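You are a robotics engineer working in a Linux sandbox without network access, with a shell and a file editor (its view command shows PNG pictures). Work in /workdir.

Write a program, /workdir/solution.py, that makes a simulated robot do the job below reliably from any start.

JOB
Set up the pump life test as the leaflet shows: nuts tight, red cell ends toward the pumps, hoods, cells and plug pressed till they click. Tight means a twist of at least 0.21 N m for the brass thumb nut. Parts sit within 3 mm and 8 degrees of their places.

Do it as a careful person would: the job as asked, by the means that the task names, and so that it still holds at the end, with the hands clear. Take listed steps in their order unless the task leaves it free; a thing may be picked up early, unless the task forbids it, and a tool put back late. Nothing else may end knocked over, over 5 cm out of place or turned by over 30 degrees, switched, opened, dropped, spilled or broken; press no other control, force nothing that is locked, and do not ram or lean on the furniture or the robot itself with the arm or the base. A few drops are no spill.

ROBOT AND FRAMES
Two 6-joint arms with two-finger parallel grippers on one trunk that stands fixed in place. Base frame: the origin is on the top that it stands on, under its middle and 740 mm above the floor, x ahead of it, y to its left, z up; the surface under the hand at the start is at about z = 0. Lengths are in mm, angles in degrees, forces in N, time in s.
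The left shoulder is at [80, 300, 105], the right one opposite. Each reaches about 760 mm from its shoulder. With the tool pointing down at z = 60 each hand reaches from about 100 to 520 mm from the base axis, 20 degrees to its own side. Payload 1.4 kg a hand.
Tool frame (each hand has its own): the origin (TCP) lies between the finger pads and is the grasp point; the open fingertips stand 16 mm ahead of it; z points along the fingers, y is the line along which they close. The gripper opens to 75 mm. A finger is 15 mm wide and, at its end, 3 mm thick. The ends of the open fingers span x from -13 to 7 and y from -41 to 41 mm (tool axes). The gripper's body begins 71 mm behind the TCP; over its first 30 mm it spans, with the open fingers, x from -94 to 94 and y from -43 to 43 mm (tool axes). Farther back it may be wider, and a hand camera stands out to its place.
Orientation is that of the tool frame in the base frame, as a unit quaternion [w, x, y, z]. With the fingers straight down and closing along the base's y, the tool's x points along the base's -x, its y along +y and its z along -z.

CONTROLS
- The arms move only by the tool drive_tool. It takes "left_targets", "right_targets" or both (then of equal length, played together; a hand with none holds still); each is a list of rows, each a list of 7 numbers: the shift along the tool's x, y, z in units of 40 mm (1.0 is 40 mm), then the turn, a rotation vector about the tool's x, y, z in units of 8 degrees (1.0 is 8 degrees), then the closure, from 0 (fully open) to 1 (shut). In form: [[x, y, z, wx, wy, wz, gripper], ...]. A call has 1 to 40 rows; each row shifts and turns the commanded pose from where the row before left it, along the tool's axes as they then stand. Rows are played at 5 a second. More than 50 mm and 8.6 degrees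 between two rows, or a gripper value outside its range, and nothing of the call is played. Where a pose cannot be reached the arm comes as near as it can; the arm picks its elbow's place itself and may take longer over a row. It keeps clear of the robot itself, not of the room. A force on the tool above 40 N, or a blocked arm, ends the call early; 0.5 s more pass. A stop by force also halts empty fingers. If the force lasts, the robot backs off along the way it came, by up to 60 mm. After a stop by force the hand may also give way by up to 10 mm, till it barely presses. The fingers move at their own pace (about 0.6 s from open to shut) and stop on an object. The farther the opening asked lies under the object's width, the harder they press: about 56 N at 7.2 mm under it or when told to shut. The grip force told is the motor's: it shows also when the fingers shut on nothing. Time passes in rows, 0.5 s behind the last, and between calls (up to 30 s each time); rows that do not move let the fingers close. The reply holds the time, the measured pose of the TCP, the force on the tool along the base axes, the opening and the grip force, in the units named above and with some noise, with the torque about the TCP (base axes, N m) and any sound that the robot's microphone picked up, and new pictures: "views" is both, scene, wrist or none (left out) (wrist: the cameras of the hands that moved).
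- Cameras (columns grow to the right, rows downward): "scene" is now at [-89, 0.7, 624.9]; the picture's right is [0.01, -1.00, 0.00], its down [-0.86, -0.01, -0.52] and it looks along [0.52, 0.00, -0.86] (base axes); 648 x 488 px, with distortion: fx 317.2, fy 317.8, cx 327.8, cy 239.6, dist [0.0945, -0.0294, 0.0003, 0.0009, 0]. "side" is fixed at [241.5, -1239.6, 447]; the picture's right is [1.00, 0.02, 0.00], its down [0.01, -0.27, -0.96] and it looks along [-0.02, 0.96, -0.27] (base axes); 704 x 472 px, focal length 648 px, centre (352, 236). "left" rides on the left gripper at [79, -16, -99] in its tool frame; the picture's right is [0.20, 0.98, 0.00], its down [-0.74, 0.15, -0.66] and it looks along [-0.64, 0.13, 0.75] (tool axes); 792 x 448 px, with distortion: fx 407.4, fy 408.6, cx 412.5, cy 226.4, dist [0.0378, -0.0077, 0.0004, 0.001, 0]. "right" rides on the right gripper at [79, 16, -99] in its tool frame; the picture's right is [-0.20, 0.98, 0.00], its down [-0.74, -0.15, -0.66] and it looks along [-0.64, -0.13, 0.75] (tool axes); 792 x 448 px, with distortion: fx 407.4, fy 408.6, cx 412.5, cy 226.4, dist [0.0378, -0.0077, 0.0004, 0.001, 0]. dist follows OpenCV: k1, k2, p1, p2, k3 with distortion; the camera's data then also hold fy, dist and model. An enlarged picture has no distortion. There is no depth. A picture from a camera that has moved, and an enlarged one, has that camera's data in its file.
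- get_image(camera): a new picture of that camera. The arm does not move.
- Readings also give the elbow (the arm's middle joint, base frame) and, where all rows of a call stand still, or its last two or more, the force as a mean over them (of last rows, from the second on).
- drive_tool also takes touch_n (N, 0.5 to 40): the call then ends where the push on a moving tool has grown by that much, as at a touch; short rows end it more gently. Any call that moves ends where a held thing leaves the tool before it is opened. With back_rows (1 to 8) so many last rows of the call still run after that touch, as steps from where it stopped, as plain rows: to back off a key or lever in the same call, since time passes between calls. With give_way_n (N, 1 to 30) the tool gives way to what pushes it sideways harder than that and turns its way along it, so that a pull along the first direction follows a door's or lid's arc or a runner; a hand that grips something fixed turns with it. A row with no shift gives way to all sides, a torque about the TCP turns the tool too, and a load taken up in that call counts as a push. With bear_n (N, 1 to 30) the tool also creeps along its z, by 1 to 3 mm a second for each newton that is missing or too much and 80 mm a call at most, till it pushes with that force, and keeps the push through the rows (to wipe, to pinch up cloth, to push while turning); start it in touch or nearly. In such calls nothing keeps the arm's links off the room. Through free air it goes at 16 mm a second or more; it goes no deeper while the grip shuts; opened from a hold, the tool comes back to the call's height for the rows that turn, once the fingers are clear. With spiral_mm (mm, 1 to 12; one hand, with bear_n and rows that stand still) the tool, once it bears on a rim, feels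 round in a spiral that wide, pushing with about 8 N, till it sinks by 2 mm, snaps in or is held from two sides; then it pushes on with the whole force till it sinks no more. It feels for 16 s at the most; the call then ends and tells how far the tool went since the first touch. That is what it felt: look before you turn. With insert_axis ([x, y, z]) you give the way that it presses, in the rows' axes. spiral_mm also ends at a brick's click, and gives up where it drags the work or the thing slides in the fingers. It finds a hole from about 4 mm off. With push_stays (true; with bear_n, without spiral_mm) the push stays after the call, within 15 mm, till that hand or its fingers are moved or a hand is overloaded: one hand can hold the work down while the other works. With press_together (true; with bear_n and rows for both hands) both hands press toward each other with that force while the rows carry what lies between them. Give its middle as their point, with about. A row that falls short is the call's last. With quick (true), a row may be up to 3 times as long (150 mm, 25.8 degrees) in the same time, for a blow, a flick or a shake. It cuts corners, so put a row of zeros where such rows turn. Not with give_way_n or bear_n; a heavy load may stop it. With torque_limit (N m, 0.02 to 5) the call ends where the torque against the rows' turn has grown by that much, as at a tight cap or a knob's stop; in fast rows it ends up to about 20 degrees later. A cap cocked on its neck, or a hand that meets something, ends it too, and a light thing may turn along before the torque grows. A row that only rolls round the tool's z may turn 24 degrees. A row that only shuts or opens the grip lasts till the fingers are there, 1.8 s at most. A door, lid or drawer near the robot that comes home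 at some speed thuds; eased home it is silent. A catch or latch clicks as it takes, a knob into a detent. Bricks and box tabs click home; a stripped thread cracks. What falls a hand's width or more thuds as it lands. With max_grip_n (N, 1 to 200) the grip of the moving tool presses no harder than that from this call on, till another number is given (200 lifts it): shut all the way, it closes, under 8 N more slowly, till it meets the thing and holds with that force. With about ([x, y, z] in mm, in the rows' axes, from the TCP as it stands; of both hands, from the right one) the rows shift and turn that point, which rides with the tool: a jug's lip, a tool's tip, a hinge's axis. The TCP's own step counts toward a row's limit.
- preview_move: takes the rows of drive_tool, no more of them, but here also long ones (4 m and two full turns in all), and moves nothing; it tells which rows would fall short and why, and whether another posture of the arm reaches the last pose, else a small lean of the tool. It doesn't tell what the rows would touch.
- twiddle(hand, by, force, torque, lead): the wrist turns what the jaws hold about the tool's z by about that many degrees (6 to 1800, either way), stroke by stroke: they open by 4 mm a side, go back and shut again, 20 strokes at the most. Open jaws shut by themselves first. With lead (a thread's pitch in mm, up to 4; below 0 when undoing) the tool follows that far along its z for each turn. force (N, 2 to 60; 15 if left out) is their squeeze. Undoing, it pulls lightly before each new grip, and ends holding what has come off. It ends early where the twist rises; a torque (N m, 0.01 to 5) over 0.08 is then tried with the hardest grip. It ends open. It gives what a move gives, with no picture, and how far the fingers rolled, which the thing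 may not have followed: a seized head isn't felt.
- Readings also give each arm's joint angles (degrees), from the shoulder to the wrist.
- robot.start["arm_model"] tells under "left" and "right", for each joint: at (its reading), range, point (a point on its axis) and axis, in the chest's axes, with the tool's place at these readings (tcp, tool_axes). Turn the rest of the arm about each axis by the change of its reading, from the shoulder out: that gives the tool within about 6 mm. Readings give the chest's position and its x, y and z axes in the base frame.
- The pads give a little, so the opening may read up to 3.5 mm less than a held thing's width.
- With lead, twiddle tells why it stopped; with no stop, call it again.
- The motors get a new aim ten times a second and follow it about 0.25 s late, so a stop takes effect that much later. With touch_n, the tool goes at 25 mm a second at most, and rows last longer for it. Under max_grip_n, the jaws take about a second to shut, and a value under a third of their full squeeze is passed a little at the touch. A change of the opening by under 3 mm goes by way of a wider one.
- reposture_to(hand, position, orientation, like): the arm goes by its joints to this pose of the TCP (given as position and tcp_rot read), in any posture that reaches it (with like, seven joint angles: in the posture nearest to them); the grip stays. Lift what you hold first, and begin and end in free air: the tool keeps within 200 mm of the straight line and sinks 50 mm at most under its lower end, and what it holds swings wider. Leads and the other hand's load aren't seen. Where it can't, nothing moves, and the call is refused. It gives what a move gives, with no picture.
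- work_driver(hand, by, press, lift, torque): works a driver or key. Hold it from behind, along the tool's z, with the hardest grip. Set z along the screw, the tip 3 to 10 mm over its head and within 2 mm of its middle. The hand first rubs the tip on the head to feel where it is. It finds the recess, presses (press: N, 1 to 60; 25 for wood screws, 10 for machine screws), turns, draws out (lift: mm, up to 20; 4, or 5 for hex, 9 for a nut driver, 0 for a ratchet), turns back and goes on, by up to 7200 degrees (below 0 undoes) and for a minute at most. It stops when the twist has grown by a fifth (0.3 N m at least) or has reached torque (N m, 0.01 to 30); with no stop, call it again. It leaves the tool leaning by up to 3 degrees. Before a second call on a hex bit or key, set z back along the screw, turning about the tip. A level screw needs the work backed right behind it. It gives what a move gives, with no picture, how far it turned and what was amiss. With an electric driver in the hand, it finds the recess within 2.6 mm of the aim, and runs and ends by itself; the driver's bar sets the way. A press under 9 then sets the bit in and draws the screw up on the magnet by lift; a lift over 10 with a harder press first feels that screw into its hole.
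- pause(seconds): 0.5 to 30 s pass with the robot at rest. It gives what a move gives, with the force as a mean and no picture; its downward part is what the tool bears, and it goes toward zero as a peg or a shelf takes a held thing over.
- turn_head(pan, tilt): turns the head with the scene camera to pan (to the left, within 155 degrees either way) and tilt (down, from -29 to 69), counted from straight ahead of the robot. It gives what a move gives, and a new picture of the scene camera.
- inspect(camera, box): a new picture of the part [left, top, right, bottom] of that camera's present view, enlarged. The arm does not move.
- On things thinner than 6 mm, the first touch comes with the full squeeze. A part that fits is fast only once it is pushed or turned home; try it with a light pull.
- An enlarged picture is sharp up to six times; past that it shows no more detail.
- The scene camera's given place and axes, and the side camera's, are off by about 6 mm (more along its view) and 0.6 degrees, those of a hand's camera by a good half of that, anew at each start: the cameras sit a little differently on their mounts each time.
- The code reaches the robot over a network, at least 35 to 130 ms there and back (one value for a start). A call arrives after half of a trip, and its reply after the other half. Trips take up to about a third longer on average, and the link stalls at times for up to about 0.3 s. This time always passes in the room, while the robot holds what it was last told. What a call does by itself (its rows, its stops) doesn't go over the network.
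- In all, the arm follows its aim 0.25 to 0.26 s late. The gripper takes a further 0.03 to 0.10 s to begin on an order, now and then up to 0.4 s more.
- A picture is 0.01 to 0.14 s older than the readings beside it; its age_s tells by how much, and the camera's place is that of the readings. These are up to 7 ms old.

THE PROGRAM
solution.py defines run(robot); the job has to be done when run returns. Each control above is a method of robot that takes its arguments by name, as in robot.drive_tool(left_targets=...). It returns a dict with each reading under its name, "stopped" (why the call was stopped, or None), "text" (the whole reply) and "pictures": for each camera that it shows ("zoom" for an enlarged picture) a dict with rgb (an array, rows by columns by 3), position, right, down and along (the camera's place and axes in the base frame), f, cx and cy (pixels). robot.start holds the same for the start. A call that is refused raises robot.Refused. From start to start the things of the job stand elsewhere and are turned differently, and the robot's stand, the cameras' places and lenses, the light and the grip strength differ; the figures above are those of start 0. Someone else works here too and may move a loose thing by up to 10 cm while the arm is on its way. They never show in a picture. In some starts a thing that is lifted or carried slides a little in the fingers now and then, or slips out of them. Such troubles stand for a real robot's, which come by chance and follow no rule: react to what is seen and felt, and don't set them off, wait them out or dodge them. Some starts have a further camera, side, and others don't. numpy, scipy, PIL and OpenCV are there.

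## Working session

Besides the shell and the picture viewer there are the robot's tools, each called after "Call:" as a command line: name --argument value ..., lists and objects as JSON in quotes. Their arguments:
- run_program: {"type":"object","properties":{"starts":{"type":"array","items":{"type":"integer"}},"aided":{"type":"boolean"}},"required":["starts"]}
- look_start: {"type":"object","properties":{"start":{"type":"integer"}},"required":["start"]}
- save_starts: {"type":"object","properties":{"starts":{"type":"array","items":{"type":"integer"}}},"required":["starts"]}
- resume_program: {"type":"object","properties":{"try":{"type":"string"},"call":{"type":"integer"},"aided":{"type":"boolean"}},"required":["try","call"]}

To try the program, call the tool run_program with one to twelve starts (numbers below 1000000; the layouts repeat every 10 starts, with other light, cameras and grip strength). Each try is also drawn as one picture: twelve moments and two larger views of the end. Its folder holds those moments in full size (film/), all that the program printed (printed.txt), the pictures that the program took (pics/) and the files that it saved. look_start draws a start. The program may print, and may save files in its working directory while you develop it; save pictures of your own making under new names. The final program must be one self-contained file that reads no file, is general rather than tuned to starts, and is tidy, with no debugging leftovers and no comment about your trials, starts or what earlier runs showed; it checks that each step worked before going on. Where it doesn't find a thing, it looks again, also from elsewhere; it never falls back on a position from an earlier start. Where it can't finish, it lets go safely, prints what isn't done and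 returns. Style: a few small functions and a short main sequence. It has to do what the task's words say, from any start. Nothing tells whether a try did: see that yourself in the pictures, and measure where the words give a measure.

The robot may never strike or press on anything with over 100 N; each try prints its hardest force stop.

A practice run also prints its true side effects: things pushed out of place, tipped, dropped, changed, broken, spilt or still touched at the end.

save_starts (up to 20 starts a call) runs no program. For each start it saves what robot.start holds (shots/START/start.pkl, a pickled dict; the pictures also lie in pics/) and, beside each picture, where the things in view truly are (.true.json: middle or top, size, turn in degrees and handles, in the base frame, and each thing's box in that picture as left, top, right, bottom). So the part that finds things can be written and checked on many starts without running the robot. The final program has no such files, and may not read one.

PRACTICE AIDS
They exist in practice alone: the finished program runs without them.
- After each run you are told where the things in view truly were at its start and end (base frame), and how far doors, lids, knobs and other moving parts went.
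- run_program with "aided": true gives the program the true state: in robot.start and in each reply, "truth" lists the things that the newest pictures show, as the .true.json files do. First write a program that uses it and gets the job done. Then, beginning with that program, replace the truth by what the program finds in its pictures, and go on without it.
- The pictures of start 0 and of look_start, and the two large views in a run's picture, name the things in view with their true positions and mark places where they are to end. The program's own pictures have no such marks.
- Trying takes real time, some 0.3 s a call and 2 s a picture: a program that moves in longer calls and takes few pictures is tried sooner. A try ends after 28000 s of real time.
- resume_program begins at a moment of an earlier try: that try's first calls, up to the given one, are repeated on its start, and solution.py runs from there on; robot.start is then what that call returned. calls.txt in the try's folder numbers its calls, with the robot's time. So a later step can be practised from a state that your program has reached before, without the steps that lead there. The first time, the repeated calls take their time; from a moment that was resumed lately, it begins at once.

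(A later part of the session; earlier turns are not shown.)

```bash
cd /workdir && wc -l src/*.py && cat src/a_head.py && cat src/b_shapes.py
```

```text
   84 src/a_head.py
  181 src/b_shapes.py
  163 src/c_vision.py
  111 src/d_kin.py
   54 src/dev_log.py
  409 src/e_arm.py
  183 src/f_bench.py
  139 src/g_plan.py
  357 src/h_job.py
 1681 total
"""Sets up the pump life test: sockets, pumps, clamp bar, nuts, hoods, cells, plug.

Things are located by fitting their outlines to the pictures. The fixture is the reference for
all cameras and for the arms' joint errors. Units are mm, degrees and N; a pose is a 4 x 4 matrix.
"""
import contextlib
import copy
import itertools
from dataclasses import dataclass
from typing import Callable

import cv2
import numpy as np
from scipy.ndimage import gaussian_filter1d
from scipy.optimize import least_squares
from scipy.spatial import ConvexHull
from scipy.spatial.transform import Rotation

inv, norm = np.linalg.inv, np.linalg.norm


class Failed(Exception):
    """A step did not work."""


# ---------------------------------------------------------------- poses

UP = np.array([0.0, 0.0, 1.0])
DOWN = np.diag([-1.0, 1.0, -1.0])


def pose(place=(0, 0, 0), axes=np.eye(3)):
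    result = np.eye(4)
    result[:3, :3], result[:3, 3] = axes, place
    return result


def turn(vector):
    return cv2.Rodrigues(np.radians(np.asarray(vector, float)))[0]


def turn_vector(axes):
    return Rotation.from_matrix(axes).as_rotvec(degrees=True)


def apply(frame, points):
    return np.asarray(points, float) @ frame[:3, :3].T + frame[:3, 3]


def nudged(frame, change):
    """The pose shifted along, and turned in place about, the base axes."""
    return pose(frame[:3, 3] + change[:3], turn(change[3:]) @ frame[:3, :3])


def change_to(goal, frame):
    return np.r_[goal[:3, 3] - frame[:3, 3], turn_vector(goal[:3, :3] @ frame[:3, :3].T)]


def raised(frame, height):
    return pose(UP * height) @ frame


def spun(frame, yaw):
    return frame @ pose(axes=turn(UP * yaw))


def level(frame, height=0):
    """The pose set flat, at that height."""
    return pose([*frame[:2, 3], height], turn(UP * bearing(frame[:3, 0])))


def tilt_of(frame):
    return np.degrees(np.arctan2(norm(frame[:2, 2]), frame[2, 2]))


def attitude(yaw, lean=0):
    """Tool axes: fingers down, their tips swung ahead by lean, all turned left by yaw."""
    return turn([0, 0, yaw]) @ turn([0, -lean, 0]) @ DOWN


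def bearing(vector):
    return np.degrees(np.arctan2(vector[1], vector[0]))


# ---------------------------------------------------------------- shapes

# Colour cues: weights on red, green and blue whose sum is larger inside an outline than outside.
LIGHT = np.array([0.5, 0.3, 0.2])
DARK = np.array([-0.1, -0.35, -0.55])
RED = np.array([0.7, -0.7, 0.0])
WARM = np.array([0.7, 0.0, -0.7])
YELLOW = np.array([-0.7, 1.5, -0.9])
GREEN = np.array([-0.7, 1.0, -0.5])
BLUE = np.array([-0.6, 0.1, 0.6])
GREY = np.array([0.8, 0.0, -0.4])


class Piece:
    """A convex piece of a thing. With a cue its outline is looked for; if solid it blocks."""

    def __init__(self, points, cue=None, solid=True):
        self.points, self.cue = np.array(points, float), cue
        self.middle = self.points.mean(0)
        self.radius = norm(self.points - self.middle, axis=1).max()
        self.faces = np.unique(ConvexHull(self.points).equations.round(4), axis=0) if solid else None

    def hull(self):
        """Points spread over its sides, from its first end face to its last."""
        first, last = np.split(self.points, 2) if len(self.points) == 8 else (self.points[:36:4], self.points[-36::4])
        return np.linspace(first, last, 2 + int(norm(first[0] - last[0]) / 12)).reshape(-1, 3)


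def box(xs, ys, zs):
    return np.array(list(itertools.product(xs, ys, zs)), float)


def lathe(profile, x=0, y=0):
    """Points on upright circles, each given as (radius, height)."""
    angles = np.radians(np.arange(0, 360, 10))
    return np.concatenate([np.c_[x + r * np.cos(angles), y + r * np.sin(angles), np.full(36, z)]
                           for r, z in profile])


# The fixture's frame lies under the middle of its plate, x from the cell holders to the pumps.
STATIONS, POSTS, PUMP_ROW, PIN = (75, 25, -25, -75), (124, -124), 40, (-40, -124)


def fixture_pieces():
    pieces = [Piece(box((-79.7, 79.9), (-149.8, 149.8), (0, 11.8)), GREY),
              Piece(lathe([(13, 12), (13, 14.6)], *PIN), DARK),
              Piece(lathe([(4.8, 14.6), (4.8, 23.6), (2.8, 25.6)], *PIN), WARM)]
    for y in STATIONS:
        sides = (y - 11, y + 11)
        pieces += [Piece(np.r_[box((-9.8, 1.8), sides, (12, 27.2)), box((-7.8, 1.8), sides, [29.2])], RED),
                   Piece(box((-67, -9.8), sides, (12, 14.6)), DARK),
                   Piece(box((-67, -63), sides, (12, 29)), DARK),
                   Piece(lathe([(21.3, 17.3)], PUMP_ROW, y), LIGHT, solid=False)]
        pieces += [Piece(box(xs, (y + 7.5 * s, y + 11 * s), (12, 25)))
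                   for s in (1, -1) for xs in ((-67, -53), (-19, -9.8))]
    for y in POSTS:
        pieces += [Piece(lathe([(9, 12), (9, 80)], PUMP_ROW, y)),
                   Piece(lathe([(9, 80)], PUMP_ROW, y), GREY, solid=False),
                   Piece(lathe([(4, 80), (4, 103.5), (2.5, 105)], PUMP_ROW, y))]
    return pieces


def finger_pieces(gap):
    """The fingers in the tool frame."""
    tip = np.r_[box((6.2, -4.8), (-0.1, 2.6), [14.1]), box([6.35], (-0.1, 6.3), [-6.85]),
                box([-23.3], (-0.1, 4), [-6.85])]
    rim = np.r_[box((7, -6), (-0.7, 3.5), [15]), box((7.5, -25), (-0.7, 7.5), [-7])]
    root = np.r_[box((8, -26), (-1, 8), [-5]), box((10, -80), (-1, 27), (-48, -80))]
    return [[Piece((points + [0, gap / 2, 0]) * [1, side, 1], cue) for side in (1, -1)]
            for points, cue in ((tip, DARK), (rim, None), (root, None))]


FIXTURE = fixture_pieces()
LEAFLET = Piece(np.r_[box((212, 400), (-150, 300), [0]), box([400], (-150, 300), [265])])  # behind the fixture
ROBOT = [Piece(np.r_[lathe([(55, 0)]), lathe([(30, 400)], -80)]),  # the head's mast and the arms' feet
         *[Piece(lathe([(40, 0), (40, 75)], 60, y)) for y in (300, -300)],
         *[Piece(box((24, 96), (y - 100, y + 100), (0, 8))) for y in (300, -300)]]
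PAD = np.array([-1.0, 0.0, 9.0])  # the point between the fingertips that grips


@dataclass(eq=False)
class Kind:
    """A sort of part. Its frame lies under its middle, a cell's on its axis; lengths run along x."""
    name: str
    pieces: list
    masks: Callable  # from red, green and blue to masks, one of which shows its coloured patch
    patch: tuple  # that patch's height, and its least and greatest area
    width: float  # between the fingers
    tips: float  # how far down the fingertips reach
    seats: list  # its places on the fixture
    depth: float  # how high above such a place it is clear of everything
    mouth: float  # how high above it the close fit begins
    rests: tuple = (0, 12)  # the heights at which it may wait, the usual one first
    round: bool = True
    leans: tuple = (22, 32, 12, 0, -15, -30, 40, -42)  # of the fingers that grip it, the best first
    clicks: bool = False
    thread: float = 0  # how far it is screwed down
    weight: float = 0.3
    tray: tuple = ()  # what it stands in at first

    def __post_init__(self):
        self.bulk = np.concatenate([piece.hull() for piece in self.pieces if piece.faces is not None])
        self.height = self.bulk[:, 2].max()
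        self.marks = np.zeros((1, 3)) if self.round else np.outer([0.9, -0.9], [self.bulk[:, 0].max(), 0, 0])

    def grasp(self, yaw, lean):
        """The hand's pose in the part's frame."""
        axes = attitude(yaw, lean)
        lowest = ((box((6.2, -4.8), [0], [14.1]) - PAD) @ axes[2]).min()
        return pose(UP * (self.tips - lowest) - axes @ PAD, axes)

    def resting(self, axes, spot):
        """The pose with these axes in which it touches the table, its middle over a spot."""
        bulk = self.bulk @ axes.T
        return pose([*(spot[:2] - bulk.mean(0)[:2]), -bulk[:, 2].min()], axes)


@dataclass(eq=False)
class Part:
    kind: Kind
    pose: np.ndarray
    stray: bool = False  # it does not stand as usual, but as it fell


def row(x, ys, z, yaw=0):
    return [pose([x, y, z], turn(UP * yaw)) for y in ys]


SOCKET = Kind(
    "socket",
    [Piece(lathe([(16.4, 0), (17, 9), (17, 25.7)]), DARK), Piece(lathe([(12.7, 25.9)]), -LIGHT, solid=False)],
    lambda r, g, b: [(r < level) & (b < 1.35 * r + 6) & (r < 1.5 * b + 6) for level in (22, 36, 85)],
    patch=(15, 300, 2200), width=34, tips=10, seats=row(PUMP_ROW, STATIONS[::-1], 12), depth=6, mouth=6)
PUMP = Kind(
    "pump",
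    [Piece(lathe([(12, 0), (12, 22.3)])), Piece(lathe([(12.3, 22.3), (12.3, 32.8)]), GREEN),
     Piece(lathe([(12.3, 32.8), (12.5, 51.9)]), LIGHT), Piece(lathe([(12.5, 51.9), (12.5, 53.9)]), DARK),
     Piece(lathe([(12.5, 53.9), (12.5, 61)]), LIGHT), Piece(lathe([(8, 61), (8, 94)]))],
    lambda r, g, b: [(g > 1.6 * r) & (g > 1.35 * b)],
    patch=(27, 60, 600), width=24.5, tips=39, seats=row(PUMP_ROW, STATIONS[::-1], 18), depth=20, mouth=20,
    rests=(8, 0), tray=(Piece(box((-30, 30), (-30, 30), (0, 6))), Piece(lathe([(17, 6), (17, 23)]))))
BAR = Kind(
    "bar",
    [Piece(box((-137.8, 137.8), (-20.8, 20.8), (0, 6.7)), WARM),
     *[Piece(lathe([(19.1, 6.7), (19.1, 11.8)], x), -WARM) for x in STATIONS],
     *[Piece(lathe([(4.5, 6.9)], x), -WARM, solid=False) for x in POSTS]],
    lambda r, g, b: [cv2.morphologyEx(np.uint8((r > 1.5 * g) & (g > 1.6 * b)), cv2.MORPH_CLOSE, np.ones((9, 9)))],
    patch=(7, 5000, 16000), width=42, tips=-3, seats=row(PUMP_ROW, [0], 80, 90), depth=33, mouth=25,
    rests=(14, 0), round=False, leans=(22, 30, 38, 46), weight=3.0,
    tray=(Piece(box((-28, 28), (-100, 100), (0, 6))),
          *[Piece(box((-24, 24), (y - 4, y + 4), (6, 14))) for y in (50, -50)]))
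NUT = Kind(
    "nut",
    [Piece(lathe([(8.8, 0), (8.8, 5.1)])), Piece(lathe([(14, 5.1), (14, 15)]), YELLOW),
     Piece(lathe([(4.2, 15.2)]), -YELLOW, solid=False)],
    lambda r, g, b: [(g > 1.8 * b) & (r > g) & (r < 1.6 * g)],
    patch=(15, 250, 1300), width=28, tips=4, seats=row(PUMP_ROW, POSTS, 87), depth=18, mouth=18,
    thread=7.5, leans=(0, 12, 24, -15, -30, 38, -42))
HOOD = Kind(
    "hood",
    [Piece(lathe([(14.55, 0), (14.55, 42.8)]), LIGHT), Piece(lathe([(14.6, 42.8), (14.6, 47.8), (12.4, 50)]), GREY)],
    lambda r, g, b: [np.minimum(r, b) > level for level in range(100, 240, 15)],
    patch=(45, 300, 2200), width=29, tips=28, seats=row(PUMP_ROW, STATIONS, 87), depth=26, mouth=5,
    clicks=True)
CELL = Kind(
    "cell",
    [Piece(np.roll(lathe(profile), 1, 1), cue, solid=len(profile) > 1) for profile, cue in (
        ([(7.1, -24.9), (7.1, 14.9)], BLUE), ([(7.1, 14.9), (7.1, 24.2)], RED),
        ([(6.7, 24.4)], BLUE), ([(4.9, 24.4)], -BLUE))],
    lambda r, g, b: [b - r > level for level in (60, 80, 100)],
    patch=(0, 200, 900), width=14.3, tips=-2.8, seats=row(-36, STATIONS, 21.8), depth=15, mouth=13,
    rests=(13.2, 7.2, 19.2), round=False, leans=(26, 32, 20, 10, 0), clicks=True)
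PLUG = Kind(
    "plug",
    [Piece(lathe([(11, 0), (11, 21.8), (8.8, 24)]), RED)],
    lambda r, g, b: [(r > 2.3 * g) & (r > 2 * b) & (r > 50) & (g - b < 0.13 * r)],
    patch=(14, 200, 1000), width=22, tips=7, seats=row(PIN[0], PIN[1:], 14.6), depth=11, mouth=11,
    clicks=True)
KINDS = (SOCKET, PUMP, BAR, NUT, HOOD, CELL, PLUG)  # in the leaflet's order
```

```bash
cd /workdir && cat src/c_vision.py
```

```text
# ---------------------------------------------------------------- outline fitting

class View:
    """A picture without distortion and colour cast, and its camera's pose."""

    def __init__(self, picture, balance=1.0):
        self.f = picture["f"]
        self.centre = np.array([picture["cx"], picture["cy"]]) - 0.5
        rgb = (np.asarray(picture["rgb"]) * balance).astype(np.float32)
        self.size = np.array(rgb.shape[1::-1])
        self.valid = np.ones(rgb.shape[:2], np.uint8)
        if picture.get("dist") is not None:
            ideal = np.array([[self.f, 0, self.centre[0]], [0, self.f, self.centre[1]], [0, 0, 1]])
            lens = ideal.copy()
            lens[1, 1] = picture.get("fy", self.f)
            maps = cv2.initUndistortRectifyMap(lens, np.array(picture["dist"], float), None, ideal,
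                                               rgb.shape[1::-1], cv2.CV_32FC1)
            rgb = cv2.remap(rgb, *maps, cv2.INTER_CUBIC, borderMode=cv2.BORDER_REPLICATE)
            self.valid = cv2.remap(self.valid, *maps, cv2.INTER_NEAREST)
        self.valid = cv2.erode(self.valid, np.ones((7, 7), np.uint8), borderValue=0)
        self.rgb = cv2.GaussianBlur(rgb, (0, 0), 0.7)
        axes = np.array([picture["right"], picture["down"], picture["along"]]).T
        self.stated = pose(picture["position"], Rotation.from_matrix(axes).as_matrix())
        self.pose = self.stated
        self.blockers = []

    def project(self, points):
        local = apply(inv(self.pose), points)
        return local[..., :2] / np.maximum(local[..., 2:], 1.0) * self.f + self.centre

    def ray(self, pixels):
        flat = (np.asarray(pixels, float) - self.centre) / self.f
        return np.concatenate([flat, np.ones_like(flat[..., :1])], -1) @ self.pose[:3, :3].T

    def at_height(self, pixels, height):
        ray = self.ray(pixels)
        return self.pose[:3, 3] + ray * (height - self.pose[2, 3]) / ray[..., 2:]

    def colours(self, pixels):
        return cv2.remap(self.rgb, pixels.astype(np.float32), None, cv2.INTER_LINEAR,
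                         borderMode=cv2.BORDER_REPLICATE)

    def shows(self, pixels):
        columns, rows = np.clip(np.rint(pixels), 0, self.size - 1).astype(int).T
        return self.valid[rows, columns].T > 0


def hidden(eye, points, frame, pieces):
    """Which points lie behind one of the solid pieces of a thing at that pose."""
    start, ends = apply(inv(frame), eye), apply(inv(frame), points)
    rays = ends - start
    lengths = norm(rays, axis=1)
    rays /= lengths[:, None]
    result = np.zeros(len(points), bool)
    for piece in pieces:
        if piece.faces is None:
            continue
        near = np.flatnonzero(norm(np.cross(rays, piece.middle - start), axis=1) < piece.radius)
        slope = rays[near] @ piece.faces[:, :3].T + 1e-12
        meets = -(piece.faces[:, :3] @ start + piece.faces[:, 3] + 0.15) / slope
        enters = np.where(slope < 0, meets, 0).max(1)
        leaves = np.where(slope > 0, meets, np.inf).min(1)
        result[near] |= enters < np.minimum(leaves, lengths[near])
    return result


def outline(view, frame, pieces, blockers=(), spacing=4.0):
    """Visible points on the pieces' outlines, with outward picture normals and colour cues."""
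    rows = [np.zeros((0, 8))]
    for piece in pieces:
        corners = apply(frame, piece.points)
        if piece.cue is None or apply(inv(view.pose), corners)[:, 2].min() < 5:
            continue
        pixels = view.project(corners)
        first = cv2.convexHull(pixels.astype(np.float32), returnPoints=False)[:, 0]
        second = np.roll(first, -1)
        sides = pixels[second] - pixels[first]
        lengths = norm(sides, axis=1) + 1e-9
        ends = np.cumsum(lengths)
        along = np.arange(spacing / 2, ends[-1], max(spacing, ends[-1] / 1500))
        side = np.searchsorted(ends, along)
        share = ((ends[side] - along) / lengths[side])[:, None]
        points = piece.points[first[side]] * share + piece.points[second[side]] * (1 - share)
        normals = (sides[:, ::-1] * [1, -1] / lengths[:, None])[side]
        rows.append(np.c_[points, normals, np.tile(piece.cue, (len(side), 1))])
    rows = np.concatenate(rows)
    rows = rows[view.shows(view.project(apply(frame, rows[:, :3])))]
    points = apply(frame, rows[:, :3])
    covered = np.zeros(len(rows), bool)
    for place, solids in [(frame, pieces), *view.blockers, *blockers]:
        covered |= hidden(view.pose[:3, 3], points, place, solids)
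    rows = rows[~covered]
    return rows[:, :3], rows[:, 3:5], rows[:, 5:]


def best_shift(view, pixels, normals, cues, reach):
    """The shift in the picture, within reach pixels, that lays an outline on the most edges."""
    every = max(1, len(pixels) // 250)
    pixels, normals, cues = pixels[::every], normals[::every], cues[::every]
    stride = max(1.0, reach / 22)
    steps = np.arange(-(reach // stride), reach // stride + 1) * stride
    shifts = np.stack(np.meshgrid(steps, steps), -1).reshape(-1, 2)
    places, across = pixels + shifts[:, None], normals * max(1.5, stride)
    contrast = np.einsum("snc,nc->sn", view.colours(places - across) - view.colours(places + across), cues)
    scores = np.tanh(np.maximum(contrast, 0) / 20).mean(1)
    return shifts[np.argmax(scores * (1 - 0.1 * (norm(shifts, axis=1) / reach) ** 2))]


def nearest_edges(view, pixels, normals, cues, reach):
    """For each outline point the edge along its normal, and how distinct it is, from 0 to 1."""
    steps = np.arange(-reach - 2, reach + 2.1, 0.5)
    profile = np.einsum("nsc,nc->ns", view.colours(pixels[:, None] + normals[:, None] * steps[:, None]), cues)
    fall = -2 * gaussian_filter1d(profile, 1.2, axis=1, order=1)
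    peaks = (fall >= np.roll(fall, 1, 1)) & (fall > np.roll(fall, -1, 1)) & (abs(steps) <= reach)
    merit = np.sqrt(np.maximum(fall, 0)) * peaks * np.exp(-0.5 * (steps / reach) ** 2)
    best = np.clip(merit.argmax(1), 1, len(steps) - 2)
    before, at, after = (fall[np.arange(len(best)), best + k] for k in (-1, 0, 1))
    offset = steps[best] + 0.25 * np.clip((after - before) / (2 * at - before - after + 1e-9), -1, 1)
    distinct = np.clip((at - 1.5) / 6, 0, 1) * (merit.max(1) > 0)
    return pixels + normals * offset[:, None], distinct


class Fit:
    """The pose at which a thing's outline matches the picture.

    spread is how far the guess may be off: six deviations along and about the base axes, or their
    covariance. support is the share of the outline found, certainty the inverse covariance won.
    """

    def __init__(self, view, guess, pieces, spread, reach, blockers=()):
        spread = np.asarray(spread, float)
        self.prior = inv(spread if spread.ndim == 2 else np.diag(spread ** 2))
        self.view, self.guess, self.pose = view, guess, guess
        self.support, self.count, self.certainty = 0.0, 0, np.zeros((6, 6))
        for stage, width in enumerate((7, 5, 3, 2, 2) if reach > 12 else (4, 3, 2, 2)):
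            points, normals, cues = outline(view, self.pose, pieces, blockers)
            if len(points) < 12:
                self.support = 0.0
                return
            pixels = view.project(apply(self.pose, points))
            if stage == 0 and reach:
                pixels = pixels + best_shift(view, pixels, normals, cues, reach)
            self.adjust(points, normals, *nearest_edges(view, pixels, normals, cues, width), width / 4)

    def spread(self):
        """The covariance of the pose found, with that of the camera's place."""
        return inv(self.certainty + self.prior) + np.eye(6) * 0.1

    def adjust(self, points, normals, edges, distinct, tolerance):
        def misses(frame):
            return ((self.view.project(apply(frame, points)) - edges) * normals).sum(1)

        for slack in (30, 3, 1, 1, 1):
            miss = misses(self.pose)
            slopes = np.stack([misses(nudged(self.pose, step)) - miss for step in np.eye(6) * 0.01], 1) * 100
            weights = distinct / (1 + (miss / (tolerance * slack * 1.5)) ** 2) ** 2
            self.certainty = slopes.T @ (slopes * weights[:, None])
            pull = slopes.T @ (weights * miss) + self.prior @ change_to(self.pose, self.guess)
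            self.pose = nudged(self.pose, -np.linalg.solve(self.certainty + self.prior, pull))
        found = (abs(misses(self.pose)) < 1.2) * np.minimum(3 * distinct, 1)
        self.support, self.count = found.mean(), found.sum()
```

```bash
cd /workdir && cat src/d_kin.py src/e_arm.py
```

```text
# ---------------------------------------------------------------- kinematics

# Joints count from the upper arm upright, the forearm level and the fingers pointing down.
LIMITS = np.array([[-148, 148], [-88, 118], [-88, 85], [-178, -2], [-88, 88], [-118, 118]])
STIFFNESS = np.array([80, 80, 80, 10, 10, 10])  # N m per radian
BACKLASH = np.array([0.16, 0.03, 0.015, 0, 0.06, 0.03])
WRIST = np.array([-44, 0, -166.3])  # in the tool frame


def skeleton(joints):
    """Shoulder, elbow, wrist motor and tool pose, counted from the arm's foot."""
    heading = turn(UP * joints[0])
    upper, fore, wrist = (heading @ turn([0, pitch, 0]) for pitch in np.cumsum(joints[1:4]))
    shoulder = heading @ [20, 0, 105]
    elbow = shoulder + upper @ [0, 0, 264]
    centre = elbow + fore @ [245, 0, 60] + wrist @ [0, 0, -74]
    axes = wrist @ turn([joints[4], 0, 0]) @ turn(UP * joints[5]) @ DOWN
    return shoulder, elbow, centre + wrist @ [68, 0, 0], pose(centre - axes @ WRIST, axes)


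def tool_pose(joints):
    return skeleton(joints)[3]


def joints_at(tool):
    """Inverse of tool_pose. A pose beyond reach gives an elbow beyond its limit."""
    x, y, z = apply(tool, WRIST)
    heading = bearing((x, y))
    m = turn(-UP * heading) @ tool[:3, :3] @ DOWN
    pitch, sway, roll = np.arctan2(m[0, 2], m[2, 2]), -np.arcsin(m[1, 2]), np.arctan2(m[1, 0], m[1, 1])
    out, up = np.hypot(x, y) - 20 + 74 * np.sin(pitch), z - 105 + 74 * np.cos(pitch)
    upper, fore, span = 264, np.hypot(245, 60), np.hypot(out, up)
    bend = np.arccos(np.clip((span ** 2 - upper ** 2 - fore ** 2) / (2 * upper * fore), -1, 1))
    shoulder = np.arctan2(out, up) - np.arctan2(fore * np.sin(bend), upper + fore * np.cos(bend))
    elbow = bend - np.arctan2(245, 60) if span < upper + fore - 12 else -np.pi
    return np.r_[heading, np.degrees([shoulder, elbow, pitch - shoulder - elbow, sway, roll])]


def leeway(joints):
    return min((joints - LIMITS[:, 0]).min(), (LIMITS[:, 1] - joints).min())


def sag(joints):
    """How far the arm's own weight bends each joint beyond its reading."""
    shoulder, fore, pitch = np.radians(np.cumsum(joints[1:4]))
    sway = np.radians(joints[4])
    at_wrist = 0.15 * np.cos(pitch) - (1.02 + 0.51 * np.cos(sway)) * np.sin(pitch)
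    at_elbow = at_wrist + 4.9 * np.cos(fore) + 1.4 * np.sin(fore)
    return np.array([0, 0.04 * (at_elbow + 8.4 * np.sin(shoulder)), 0.04 * at_elbow, 0.55 * at_wrist,
                     -0.46 * np.cos(pitch) * np.sin(sway), 0])


def levers(joints, points):
    """How far points of the tool move for one degree of each joint."""
    here = apply(tool_pose(joints), points)
    return np.array([apply(tool_pose(joints + step), points) - here for step in np.eye(6) * 0.01]) * 100


def lead_for(joints, point, force):
    """How far the aim must lead the soft joints to exert a force at a point of the tool."""
    return np.degrees(np.degrees(levers(joints, point) / 1000) @ force / STIFFNESS)


class Calibration:
    """Where an arm truly is: errors of its foot, its camera's mount, its joint zeros and its sag."""

    USUAL = np.r_[15, 12, 2, 0.2, 1, 0.3, 5, 5, 5, 0.4, 0.4, 0.4, 1, 1, 1, 3, 3, 4, [0.25] * 6]

    def __init__(self, side):
        self.stand = pose([60, 300 * side, 0])
        axes = [[0.2028 * side, -0.7388, -0.6426], [0.9792, 0.153 * side, 0.1332 * side], [0, -0.6563, 0.7545]]
        self.bracket = pose([78.9, -16.4 * side, -100.15], Rotation.from_matrix(axes).as_matrix())
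        self.adopt(np.zeros(24))

    def adopt(self, errors):
        self.errors = errors
        self.foot, self.mount = nudged(self.stand, errors[:6]), nudged(self.bracket, errors[6:12])

    def bias(self, joints):
        return self.errors[12:18] + (1 + self.errors[18:]) * sag(joints)

    def tool(self, joints):
        return self.foot @ tool_pose(joints + self.bias(joints))

    def joints(self, tool):
        true = joints_at(inv(self.foot) @ tool)
        return true - self.bias(true - self.errors[12:18])

    def reading(self, view):
        """The joint readings that belong to a picture of the hand's camera."""
        return joints_at(inv(self.stand) @ view.stated @ inv(self.bracket))

    def solve(self, fixture, fits, fingers=None):
        """Fit the errors to sightings of the fixture and of the fingertips."""
        seen = [(fit.view.joints, inv(fit.view.pose) @ fit.pose,
                 np.linalg.cholesky(inv(4 * inv(fit.certainty) + np.diag([0.1] * 3 + [0.003] * 3))).T)
                for fit in fits]

        def misses(errors):
            self.adopt(errors)
            parts = [errors / self.USUAL]
            for joints, relative, weight in seen:
                miss = weight @ change_to(self.tool(joints) @ self.mount @ relative, fixture)
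                parts.append(miss / (1 + miss @ miss / 25) ** 0.25)
            if fingers:
                parts.append(4 * (self.mount @ inv(fingers.view.pose) @ fingers.pose)[:3, 3])
            return np.concatenate(parts)

        self.adopt(least_squares(misses, self.errors, x_scale=self.USUAL, max_nfev=25).x)


# ---------------------------------------------------------------- arms

# Balls (x, y, z, radius) that cover one finger, from its inner face, and the rest of the hand.
FINGER_BALLS = np.array([(4.5, 1.4, 12.7, 1.7), (-3.2, 1.4, 12.7, 1.7), (4, 2.3, 4, 2.5), (-10, 2, 4, 2.3),
                         (3, 3.2, -6, 3.4), (-18, 2.5, -6, 3), (2, 5, -18, 5.5), (-13, 5, -18, 5.5),
                         (-28, 4, -19, 5), (1, 8, -32, 8.5), (-22, 8, -32, 8.5), (-45, 7, -35, 7),
                         *[(x, 12, -54, 13) for x in range(-82, 0, 20)]])
BODY_BALLS = np.array([*[(x, y, -80, 19) for x in (-6, -42, -76) for y in (-34, 0, 34)],
                       *[(-44, 0, z, 33) for z in (-115, -150, -185)]])
CAMERA_BALLS = np.array([(86, -17, -108, 19), (55, -13, -115, 10), (20, -8, -120, 10)])
# Balls on the left hand that the robot keeps off the axes of its upper arms.
SHY_BALLS = np.array([(70, -17, -130, 75), (-44, 0, -200, 88), *[(x, y * s, z, r) for s in (1, -1) for x, y, z, r in (
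    (0, 39, 12, 51), (0, 42, -25, 54), (-45, 44, -35, 56), (-82, 50, -54, 62), (-10, 60, -70, 59), (-10, 20, -73, 59))]])
FRICTION = np.array([0.33, 0.6, 0.55, 0.5, 0.35, 0.33])  # how far a moving joint trails its aim
# A swing that dies away leaves a joint at its aim in spite of friction.
SWINGS = np.outer([1, -0.87, 0.75, -0.62, 0.5, -0.36, 0], [0.7, 0.95, -0.95, 0.75, -0.65, 0.65])
ALL_JOINTS = np.ones(6, bool)
PARKED = np.array([95.0, -20, 15, -8, 0, 0])  # the left arm, out of the way and of the head camera's view


def off_segment(points, start, end):
    along = np.clip((points - start) @ (end - start) / norm(end - start) ** 2, 0, 1)
    return norm(points - start - np.outer(along, end - start), axis=1)


def off_foot(hand):
    """The level way from the nearer arm's foot to a hand."""
    return hand[:3, 3] * [1, 1, 0] - [60, np.copysign(300, hand[1, 3]), 0]


def distances(balls, solids, table=0):
    """For each ball the distance to the table or the nearest solid, 30 mm at the most."""
    result = np.minimum(balls[:, 2] - balls[:, 3] - table, 30)
    for frame, pieces in solids:
        local = (balls[:, :3] - frame[:3, 3]) @ frame[:3, :3]
        for piece in pieces:
            near = np.flatnonzero(norm(local - piece.middle, axis=1) < piece.radius + balls[:, 3] + 30)
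            if piece.faces is not None and len(near):
                apart = (local[near] @ piece.faces[:, :3].T + piece.faces[:, 3]).max(1) - balls[near, 3]
                result[near] = np.minimum(result[near], apart)
    return result


def effort(first, second):
    """How many rows the move between two postures takes at travelling speed."""
    change = change_to(tool_pose(second), tool_pose(first))
    return max(norm(change[:3]) / 36, norm(change[3:]) / 7.5, abs(second - first).max() / 14)


def paced(path):
    """Postures, one a row, that follow a path of postures and start and end gently."""
    fine = np.concatenate([np.linspace(a, b, 2 + int(2 * effort(a, b))) for a, b in zip(path, path[1:])])
    done = np.cumsum([0] + [effort(a, b) + 1e-6 for a, b in zip(fine, fine[1:])])
    steps = np.r_[0.5, np.ones(max(0, int(np.ceil(done[-1] - 1)))), 0.5]
    marks = np.cumsum(steps) / steps.sum() * done[-1]
    return list(np.stack([np.interp(marks, done, joint) for joint in fine.T], 1))


class Arm:
    """One arm. Poses given to it and told by it are true ones, in the frame of the bench."""

    def __init__(self, robot, bench, name):
        self.robot, self.bench, self.name = robot, bench, name
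        self.side = 1 if name == "left" else -1
        self.model = Calibration(self.side)
        self.balance = 1.0
        self.drift = np.eye(4)  # what the last look at the fixture adds to the model
        self.opening = 75.0
        self.load, self.hold = None, None  # the part in the fingers, and its pose in the tool frame
        self.joints, self.slack, self.clicks = np.zeros(6), np.zeros(6), 0
        self.other_arm = (np.array(skeleton(PARKED)[:2]) + [0, 600, 0]) * [1, -self.side, 1]
        self.tried = []  # the hand poses used since the last success
        self.verdicts = {}  # which postures can be reached as things stand
        self.read(robot.start)
        self.aim = self.joints

    @property
    def hand(self):
        return self.drift @ self.model.tool(self.joints + self.slack)

    def joints_for(self, hand):
        return self.model.joints(inv(self.drift) @ hand)

    def track(self, joints):
        self.slack = np.clip(self.slack - (joints - self.joints), -BACKLASH, BACKLASH)
        self.joints = joints

    def read(self, reply):
        w, *xyz = reply[f"{self.name}_tcp_rot"]
        tool = pose(reply[f"{self.name}_position"], Rotation.from_quat([*xyz, w]).as_matrix())
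        self.track(joints_at(inv(self.model.stand) @ tool))
        self.gap, self.squeeze = reply[f"{self.name}_finger_gap"], reply[f"{self.name}_finger_force"]
        self.force = np.array(reply[f"{self.name}_ft_force"])
        self.torque = np.array(reply[f"{self.name}_ft_torque"])
        self.clicks += any(sound in str(reply.get("heard")) for sound in ("snap", "click"))
        if self.load:
            self.bench.last_held = self.hand[:3, 3] * [1, 1, 0]
        note_reply(self, reply)  #DEV

    def rows(self, postures):
        """The rows that lead from the aim through these postures, as an argument of a call."""
        tools = [tool_pose(joints) for joints in (self.aim, *postures)]
        steps = [inv(first) @ second for first, second in zip(tools, tools[1:])]
        return {f"{self.name}_targets": [
            np.r_[step[:3, 3] / 40, turn_vector(step[:3, :3]) / 8, 1 - self.opening / 75].tolist() for step in steps]}

    def play(self, postures, **options):
        """Drive the aim through these postures, one a row. Tells why it stopped early, if it did."""
        longest = 3 if options.get("quick") else 1.1
        way = [joints for first, second in zip((self.aim, *postures), postures)
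               for joints in np.linspace(first, second, 2 + int(effort(first, second) / longest))[1:]]
        for piece in (way[first:first + 40] for first in range(0, len(way), 40)):
            reply = self.robot.drive_tool(**self.rows(piece), **options)
            self.read(reply)
            stop = reply["stopped"] or next((key for key in reply if "out of reach" in key), None)
            self.aim = self.joints if stop else piece[-1]
            if stop:
                return stop
        return None

    def move(self, postures, **options):
        stop = self.play(postures, **options)
        if self.load and self.gap < self.load.kind.width - 6:
            self.load = None
            raise Failed("a part slipped out of the fingers")
        if stop:
            raise Failed(f"the {self.name} arm was stopped: {stop}")

    def set_fingers(self, opening, force=200):
        self.opening = float(np.clip(opening, 0, 75))
        self.play([self.aim] * (1 if opening else 3), max_grip_n=force)

    def balls(self, joints, gap, bulk=None):
        """Balls that cover the hand and its load in that posture, and the hand's distance to the upper arms."""
        finger = FINGER_BALLS + [0, gap / 2, 0, 0]
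        balls = np.r_[finger, finger * [1, -1, 1, 1], BODY_BALLS, CAMERA_BALLS * [1, self.side, 1, 1]]
        if bulk is not None:
            balls = np.r_[balls, np.c_[bulk, np.zeros(len(bulk))]]
        shoulder, elbow, motor, tool = skeleton(joints + self.model.bias(joints))
        balls = np.r_[np.c_[apply(tool, balls[:, :3]), balls[:, 3]], [[*motor, 45]]]
        shy = apply(tool, SHY_BALLS[:, :3] * [1, self.side, 1])
        apart = np.minimum(off_segment(shy, shoulder, elbow), off_segment(shy, *self.other_arm) - 10) - SHY_BALLS[:, 3]
        return np.c_[apply(self.model.foot, balls[:, :3]), balls[:, 3]], apart.min()

    def room(self, postures, gap, solids, bulk=None, table=0):
        """The free distance round each ball of the hand: one row for each posture."""
        balls, own = zip(*(self.balls(joints, gap, bulk) for joints in postures))
        return np.c_[distances(np.concatenate(balls), solids, table).reshape(len(own), -1), own]

    def strain(self, hands, rise, gap, solids):
        """How awkward it is to come down by rise mm to each of these poses: infinite if impossible."""
        heights = np.linspace(0, rise, 2 + int(rise / 16))
        costs, ways = np.full(len(hands), np.inf), {}
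        for index, hand in enumerate(hands):
            way = [self.model.joints(raised(hand, height)) for height in heights]
            spare = min(map(leeway, way))
            if spare > 1.5:
                ways[index] = way
                stretch = norm(hand[:2, 3] - self.model.foot[:2, 3]) / 450
                repeats = sum(norm(change_to(hand, earlier)) < 25 for earlier in self.tried)
                costs[index] = 3 * np.exp(-spare / 5) + stretch ** 4 + norm(way[0][4:] / [40, 100]) ** 2 + 2 * repeats
        if ways:
            room = self.room(sum(ways.values(), []), gap, solids, table=-4)
            room = room.reshape(len(ways), len(heights), -1).min(1)
            room[:, 2 * len(FINGER_BALLS):] -= 2
            costs[list(ways)] += np.where(room.min(1) > 0.3, np.exp(-room / 3).sum(1), np.inf)
        return costs

    def above(self, hand, rise, slant=0):
        """The posture above a hand pose, slanting away from the nearer arm's foot, or None.

        The fingers swing outward as far as reach demands.
        """
        shift = UP * rise + slant * min(rise, 60) * off_foot(hand) / norm(off_foot(hand))
        outward = turn(UP * self.model.joints(hand)[0]) @ [0, -1, 0]
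        postures = (self.model.joints(nudged(hand, np.r_[shift, outward * lean])) for lean in range(0, 60, 2))
        return next((joints for joints in postures if leeway(joints) > 1), None)

    def routes(self, target):
        """Ways from the present posture to another: the direct one, then ever higher arches."""
        ends = [self.model.tool(joints) for joints in (self.aim, target)]
        cramped = [norm(off_foot(end)) < 150 for end in ends]
        if not any(cramped) or effort(self.aim, target) < 1:
            yield [self.aim, target]
        for slant in (1, 0.3, 0) if any(cramped) else [0]:
            for top in np.arange(min(end[2, 3] for end in ends) + 20, 330, 20):
                up, down = ([self.above(end, rise, slant * near) for rise in np.arange(top - end[2, 3], 0, -20)[::-1]]
                            for end, near in zip(ends, cramped))
                if all(joints is not None for joints in up + down):
                    yield [self.aim, *up, *down[::-1], target]

    def way_to(self, target):
        """The lowest way to a posture that keeps hand and load clear of everything, or None."""
        bulk = apply(self.hold, self.load.kind.bulk) if self.load else None
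        gap, solids = self.gap if self.load else self.opening, self.bench.solids()
        best, widest = None, -10.0
        for route in self.routes(target):
            rows = [self.aim, *paced(route)]
            fine = np.concatenate([np.linspace(a, b, 3, endpoint=False) for a, b in zip(rows, rows[1:])])
            room = self.room([*fine, target], gap, solids, bulk, table=10).min(1)
            index = np.arange(len(room))
            wanted = np.minimum(14, np.minimum(room[0] - 1 + index / 2, room[-1] - 1 + index[::-1] / 2))
            spare = (room - wanted).min()
            if spare > widest and (room >= np.minimum(wanted, 1)).all():
                best, widest = rows[1:], spare
            if spare >= 0:
                break
        self.spare = widest, room[0], room[-1]  #DEV
        return best

    def travel(self, target):
        way = self.way_to(target)
        if way is None:
            raise Failed(f"the {self.name} arm has no free way")
        note("travel", target, "rows", len(way), "spare", np.array(self.spare))  #DEV
        self.drift = np.eye(4)
        self.move(way)

    def may_reach(self, hand, rise):
        """Whether the hand can come down to a pose. Near the robot's own body the robot is asked."""
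        if norm(off_foot(hand)) > 260:
            return True
        descent = [self.model.joints(raised(hand, height)) for height in (rise, rise / 2, 0)]
        key = tuple(descent[0].round(1))
        if key not in self.verdicts:
            way = self.way_to(descent[0])
            swings = self.aims([joints + swing for joints in descent for swing in SWINGS[:2]])
            self.verdicts[key] = way is not None and "fall short" not in self.robot.preview_move(
                **self.rows(way[::-1 - len(way) // 34][::-1] + swings))["text"]
            note("may", self.name, hand[:3, 3], descent[0], way is not None, self.verdicts[key])  #DEV
        return self.verdicts[key]

    def aims(self, postures):
        """What to aim at so that the loaded arm comes to rest in these postures."""
        lift = lead_for(postures[-1], self.hold[:3, 3], UP * self.load.kind.weight) if self.load else 0
        return list(np.clip(np.array(postures) + lift, *LIMITS.T))

    def glide(self, goal, step=10):
        """Move along a straight line, by so many mm a row, with each aim leading by the joint's friction."""
        start = self.hand
        change = change_to(goal, start)
        count = int(max(norm(change[:3]) / step, norm(change[3:]) / 6)) + 1
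        way = np.array([self.joints_for(nudged(start, change * k / count)) for k in range(count + 1)])
        if min(map(leeway, way[1:])) < -1:
            raise Failed(f"the {self.name} arm cannot reach that far")
        leading = way[1:] + FRICTION * np.clip(np.diff(way, axis=0) * count / 0.2, -1, 1)
        self.move(self.aims([*leading, leading[-1], way[-1]]))
        note("glide", change[:3], "miss", change_to(goal, self.hand))  #DEV

    def swing_out(self, posture, chosen=ALL_JOINTS):
        """Bring the chosen joints to rest at a posture close by. Tells by how much they missed it.

        Rows only shift the robot's aim, and a stop resets it; where the joints rest shows where it is.
        """
        self.move(np.where(chosen, self.aims(posture + SWINGS), self.aim))
        self.slack = np.where(chosen, 0, self.slack)
        off = chosen * (self.joints - posture)
        self.aim = self.aim + off * np.clip(abs(off) * 1.3, 0.2, 0.9)
        if chosen.all(): note("  swing", posture, "off", off, "F", self.force)  #DEV
        return abs(off).max()

    def reach(self, posture):
        """Travel to a posture and come to rest there."""
        self.travel(posture)
        if self.swing_out(posture) > 0.7:
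            self.swing_out(posture)

    def settle(self, goal, points=(PAD,), across=2.0, along=1.2, course=UP):
        """Correct the pose, by as few joints as will do, till these points of the tool are near enough."""
        exact = self.joints_for(goal)
        weigh = np.eye(3) / across + np.outer(course, course) * (1 / along - 1 / across)
        for attempt in range(8):
            if attempt > 1 and norm(goal[:3, 3] - self.hand[:3, 3]) > 7:
                break
            miss = (apply(goal, points) - apply(self.hand, points)) @ weigh
            upright = norm(change_to(goal, self.hand)[3:]) < 1.2
            note("  settle", norm(miss, axis=1).max(), change_to(goal, self.hand), exact - self.joints)  #DEV
            if upright and norm(miss, axis=1).max() < 1:
                return
            for chosen in np.array([[0, 0, 0, 1, 1, 1], [0, 1, 0, 1, 1, 1], ALL_JOINTS], bool):
                slopes = (levers(self.joints, points) @ weigh).reshape(6, -1) * chosen[:, None]
                rest = miss.ravel() - (exact - self.joints) @ slopes
                extra = np.linalg.solve(slopes @ slopes.T + np.eye(6) / 2, slopes @ rest)
                if upright and abs(rest - extra @ slopes).max() < 0.6 and norm(extra[3:]) < 0.75:
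                    break
            self.swing_out(exact + extra, chosen)
        if norm(goal[:3, 3] - self.hand[:3, 3]) > 5:
            raise Failed(f"something is in the {self.name} hand's way")

    def dip(self, goal, points, rise, depth):
        """Bring tool points down through a pose by the shoulder alone, which keeps them on course.

        Tells how far they got beyond it.
        """
        joints = self.joints_for(goal)
        course = levers(joints, points)[1].mean(0)
        down = np.array([0, -1 / course[2], 0, 0, 0, 0])
        over = self.drift @ self.model.tool(joints - down * rise)
        if norm(over[:3, 3] - self.hand[:3, 3]) > 5:
            self.settle(raised(over, self.hand[2, 3] - over[2, 3]), points, across=1.5, along=5)
            self.glide(over)
            if self.hand[2, 3] > over[2, 3] + 7:
                return goal[2, 3] - self.hand[2, 3]
        self.settle(over, points, across=0.7, along=4, course=course / norm(course))
        way = (apply(self.hand, points) - apply(goal, points))[:, 2].mean() + depth
        first = np.where(down, self.aims([self.joints + FRICTION])[0], self.aim)
        self.move([first + down * min(mm, way) for mm in np.arange(3, way + 6, 3)])
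        return (apply(goal, points) - apply(self.hand, points))[:, 2].mean()

    def push(self, hand, point, forces):
        """Bear down at a point of the tool, which stays at that pose, with these forces, one a row."""
        joints = self.joints_for(hand)
        postures = self.aims([joints + lead_for(joints, point, -UP * force) for force in forces])
        self.move(paced([self.aim, postures[0]]) + postures[1:])
        note("push", forces[-1], change_to(self.hand, hand), self.force, "clicks", self.clicks)  #DEV

    def look(self):
        """A picture of the hand's camera."""
        view = View(self.robot.get_image(camera=self.name)["pictures"][self.name], self.balance)
        self.track(self.model.reading(view))
        view.joints = self.joints + self.slack
        note_view(view, self)  #DEV
        return self.placed(view)

    def placed(self, view):
        hand = self.drift @ self.model.tool(view.joints)
        _, rims, roots = finger_pieces(self.gap)
        view.pose, view.blockers = hand @ self.model.mount, [(hand, rims + roots)]
        return view

    def sight_fixture(self, view, widely=False):
        self.placed(view)
        rolls, depths, reach = ((-8, -4, 0, 4, 8), (-12, 0, 12), 80) if widely else ((0,), (0,), 25)
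        guesses = [view.pose @ pose(UP * depth, turn(UP * roll)) @ inv(view.pose) @ self.bench.fixture
                   for roll in rolls for depth in depths]
        fits = [Fit(view, guess, FIXTURE, [20, 20, 20, 4, 4, 4], reach) for guess in guesses]
        return max((fit for fit in fits if fit.support > 0.58 and fit.count > 250),
                   key=lambda fit: fit.support, default=None)

    def check_drift(self, view):
        """Correct the hand's pose by what the picture shows of the fixture."""
        load = [(self.hand @ self.hold, self.load.kind.pieces)] if self.load else []
        fit = Fit(view, self.bench.fixture, self.bench.assembly, [1.5, 1.5, 1, 0.2, 0.2, 0.3], 8, load)
        before = self.hand  #DEV
        if fit.support > 0.45 and fit.count > 80:
            self.drift = self.bench.fixture @ inv(fit.pose) @ self.drift
            self.placed(view)
        note("drift", fit.support, fit.count, change_to(self.hand, before))  #DEV

    def check_hold(self, view):
        """See how the load sits in the fingers: as it did, sunk, or slid and turned along their faces."""
        kind, hand = self.load.kind, self.hand
        steady = [1.5, 0.5, 1.5, 1.5, 3, 1.5] if self.load.stray else [0.7, 0.5, 0.3, 0.2, 0.5, 0.3]
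        fits = []
        for deviations, sinking, reach in ((steady, 0, 5), (steady, 5, 30), ([4, 0.5, 4, 0.3, 6, 0.5], 0, 30)):
            axes = np.c_[np.kron(np.eye(2), hand[:3, :3]) * deviations, np.eye(6)[2] * sinking]
            fits.append(Fit(view, hand @ self.hold, kind.pieces, axes @ axes.T, reach))
        fit = fits[np.argmax([fit.support - handicap for fit, handicap in zip(fits, (0, 0.12, 0.27))])]
        note("hold", kind.name, fits.index(fit), *[np.r_[f.support, change_to(inv(hand) @ f.pose, self.hold)[[0, 1, 2, 4]]] for f in fits])  #DEV
        if fit.support > 0.3:
            self.hold = inv(hand) @ fit.pose

    def look_at(self, point, yaw, lean, height):
        """A picture of a point, taken with the fingers in that attitude, at that height or as low as is safe."""
        axes = attitude(yaw, lean)
        eye, sight = axes @ self.model.mount[:3, 3], axes @ [-0.47, 0.1 * self.side, 0.88]
        for z in np.arange(height, height + 140, 20):
            posture = self.above(pose(point - sight * (point[2] - z - eye[2]) / sight[2] - eye, axes), 0)
            if posture is not None and self.room([posture], self.opening, self.bench.solids()).min() > 10:
                self.travel(posture)
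                self.play([self.aim])
                return self.look()
        raise Failed(f"the {self.name} hand cannot look there")

    def calibrate(self):
        """Look at the fixture from several postures and work out the arm's errors."""
        views, fits = [], []
        for y, yaw, lean, height in ((70, 10, 0, 130), (90, 75, 20, 135), (60, 95, 0, 135), (0, 50, 25, 130),
                                     (-40, 35, 5, 130), (-30, -10, 15, 110), (40, -30, 10, 110), (50, 20, 25, 70)):
            try:
                views.append(self.look_at(apply(self.bench.fixture, [0, y * self.side, 12]),
                                          -yaw * self.side, lean, height))
            except Failed:
                continue
            fit = (fits and self.sight_fixture(views[-1])) or self.sight_fixture(views[-1], widely=True)
            if fit:
                fits.append(fit)
                self.model.solve(self.bench.fixture, fits)
        fits = [fit for fit in map(self.sight_fixture, views) if fit]
        if len(fits) < 4:
            raise Failed(f"the {self.name} hand's camera does not find the fixture")
        self.balance = colour_balance(fits)
        blend = copy.copy(views[0])
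        blend.rgb, blend.pose, blend.blockers = np.mean([view.rgb for view in views], 0), self.model.mount, []
        tips, _, roots = finger_pieces(self.gap)
        fingers = max((Fit(blend, pose(blend.pose[:3, 2] * depth), tips + roots, [6, 6, 6, 0.3, 0.3, 0.3], 45)
                       for depth in (-6, 0, 6)), key=lambda fit: fit.support)
        self.model.solve(self.bench.fixture, fits, fingers if fingers.support > 0.6 else None)
        note("calibrated", self.name, np.array([f.support for f in fits]), fingers.support, fingers.pose[:3, 3], self.model.errors, self.balance)  #DEV

    def park(self):
        posture = PARKED * [self.side, 1, 1, 1, 1, 1]
        if abs(self.aim - posture).max() > 3:
            self.travel(posture)
            self.opening = 0 if self.load else 50
            self.swing_out(posture)
        self.verdicts = {}
```

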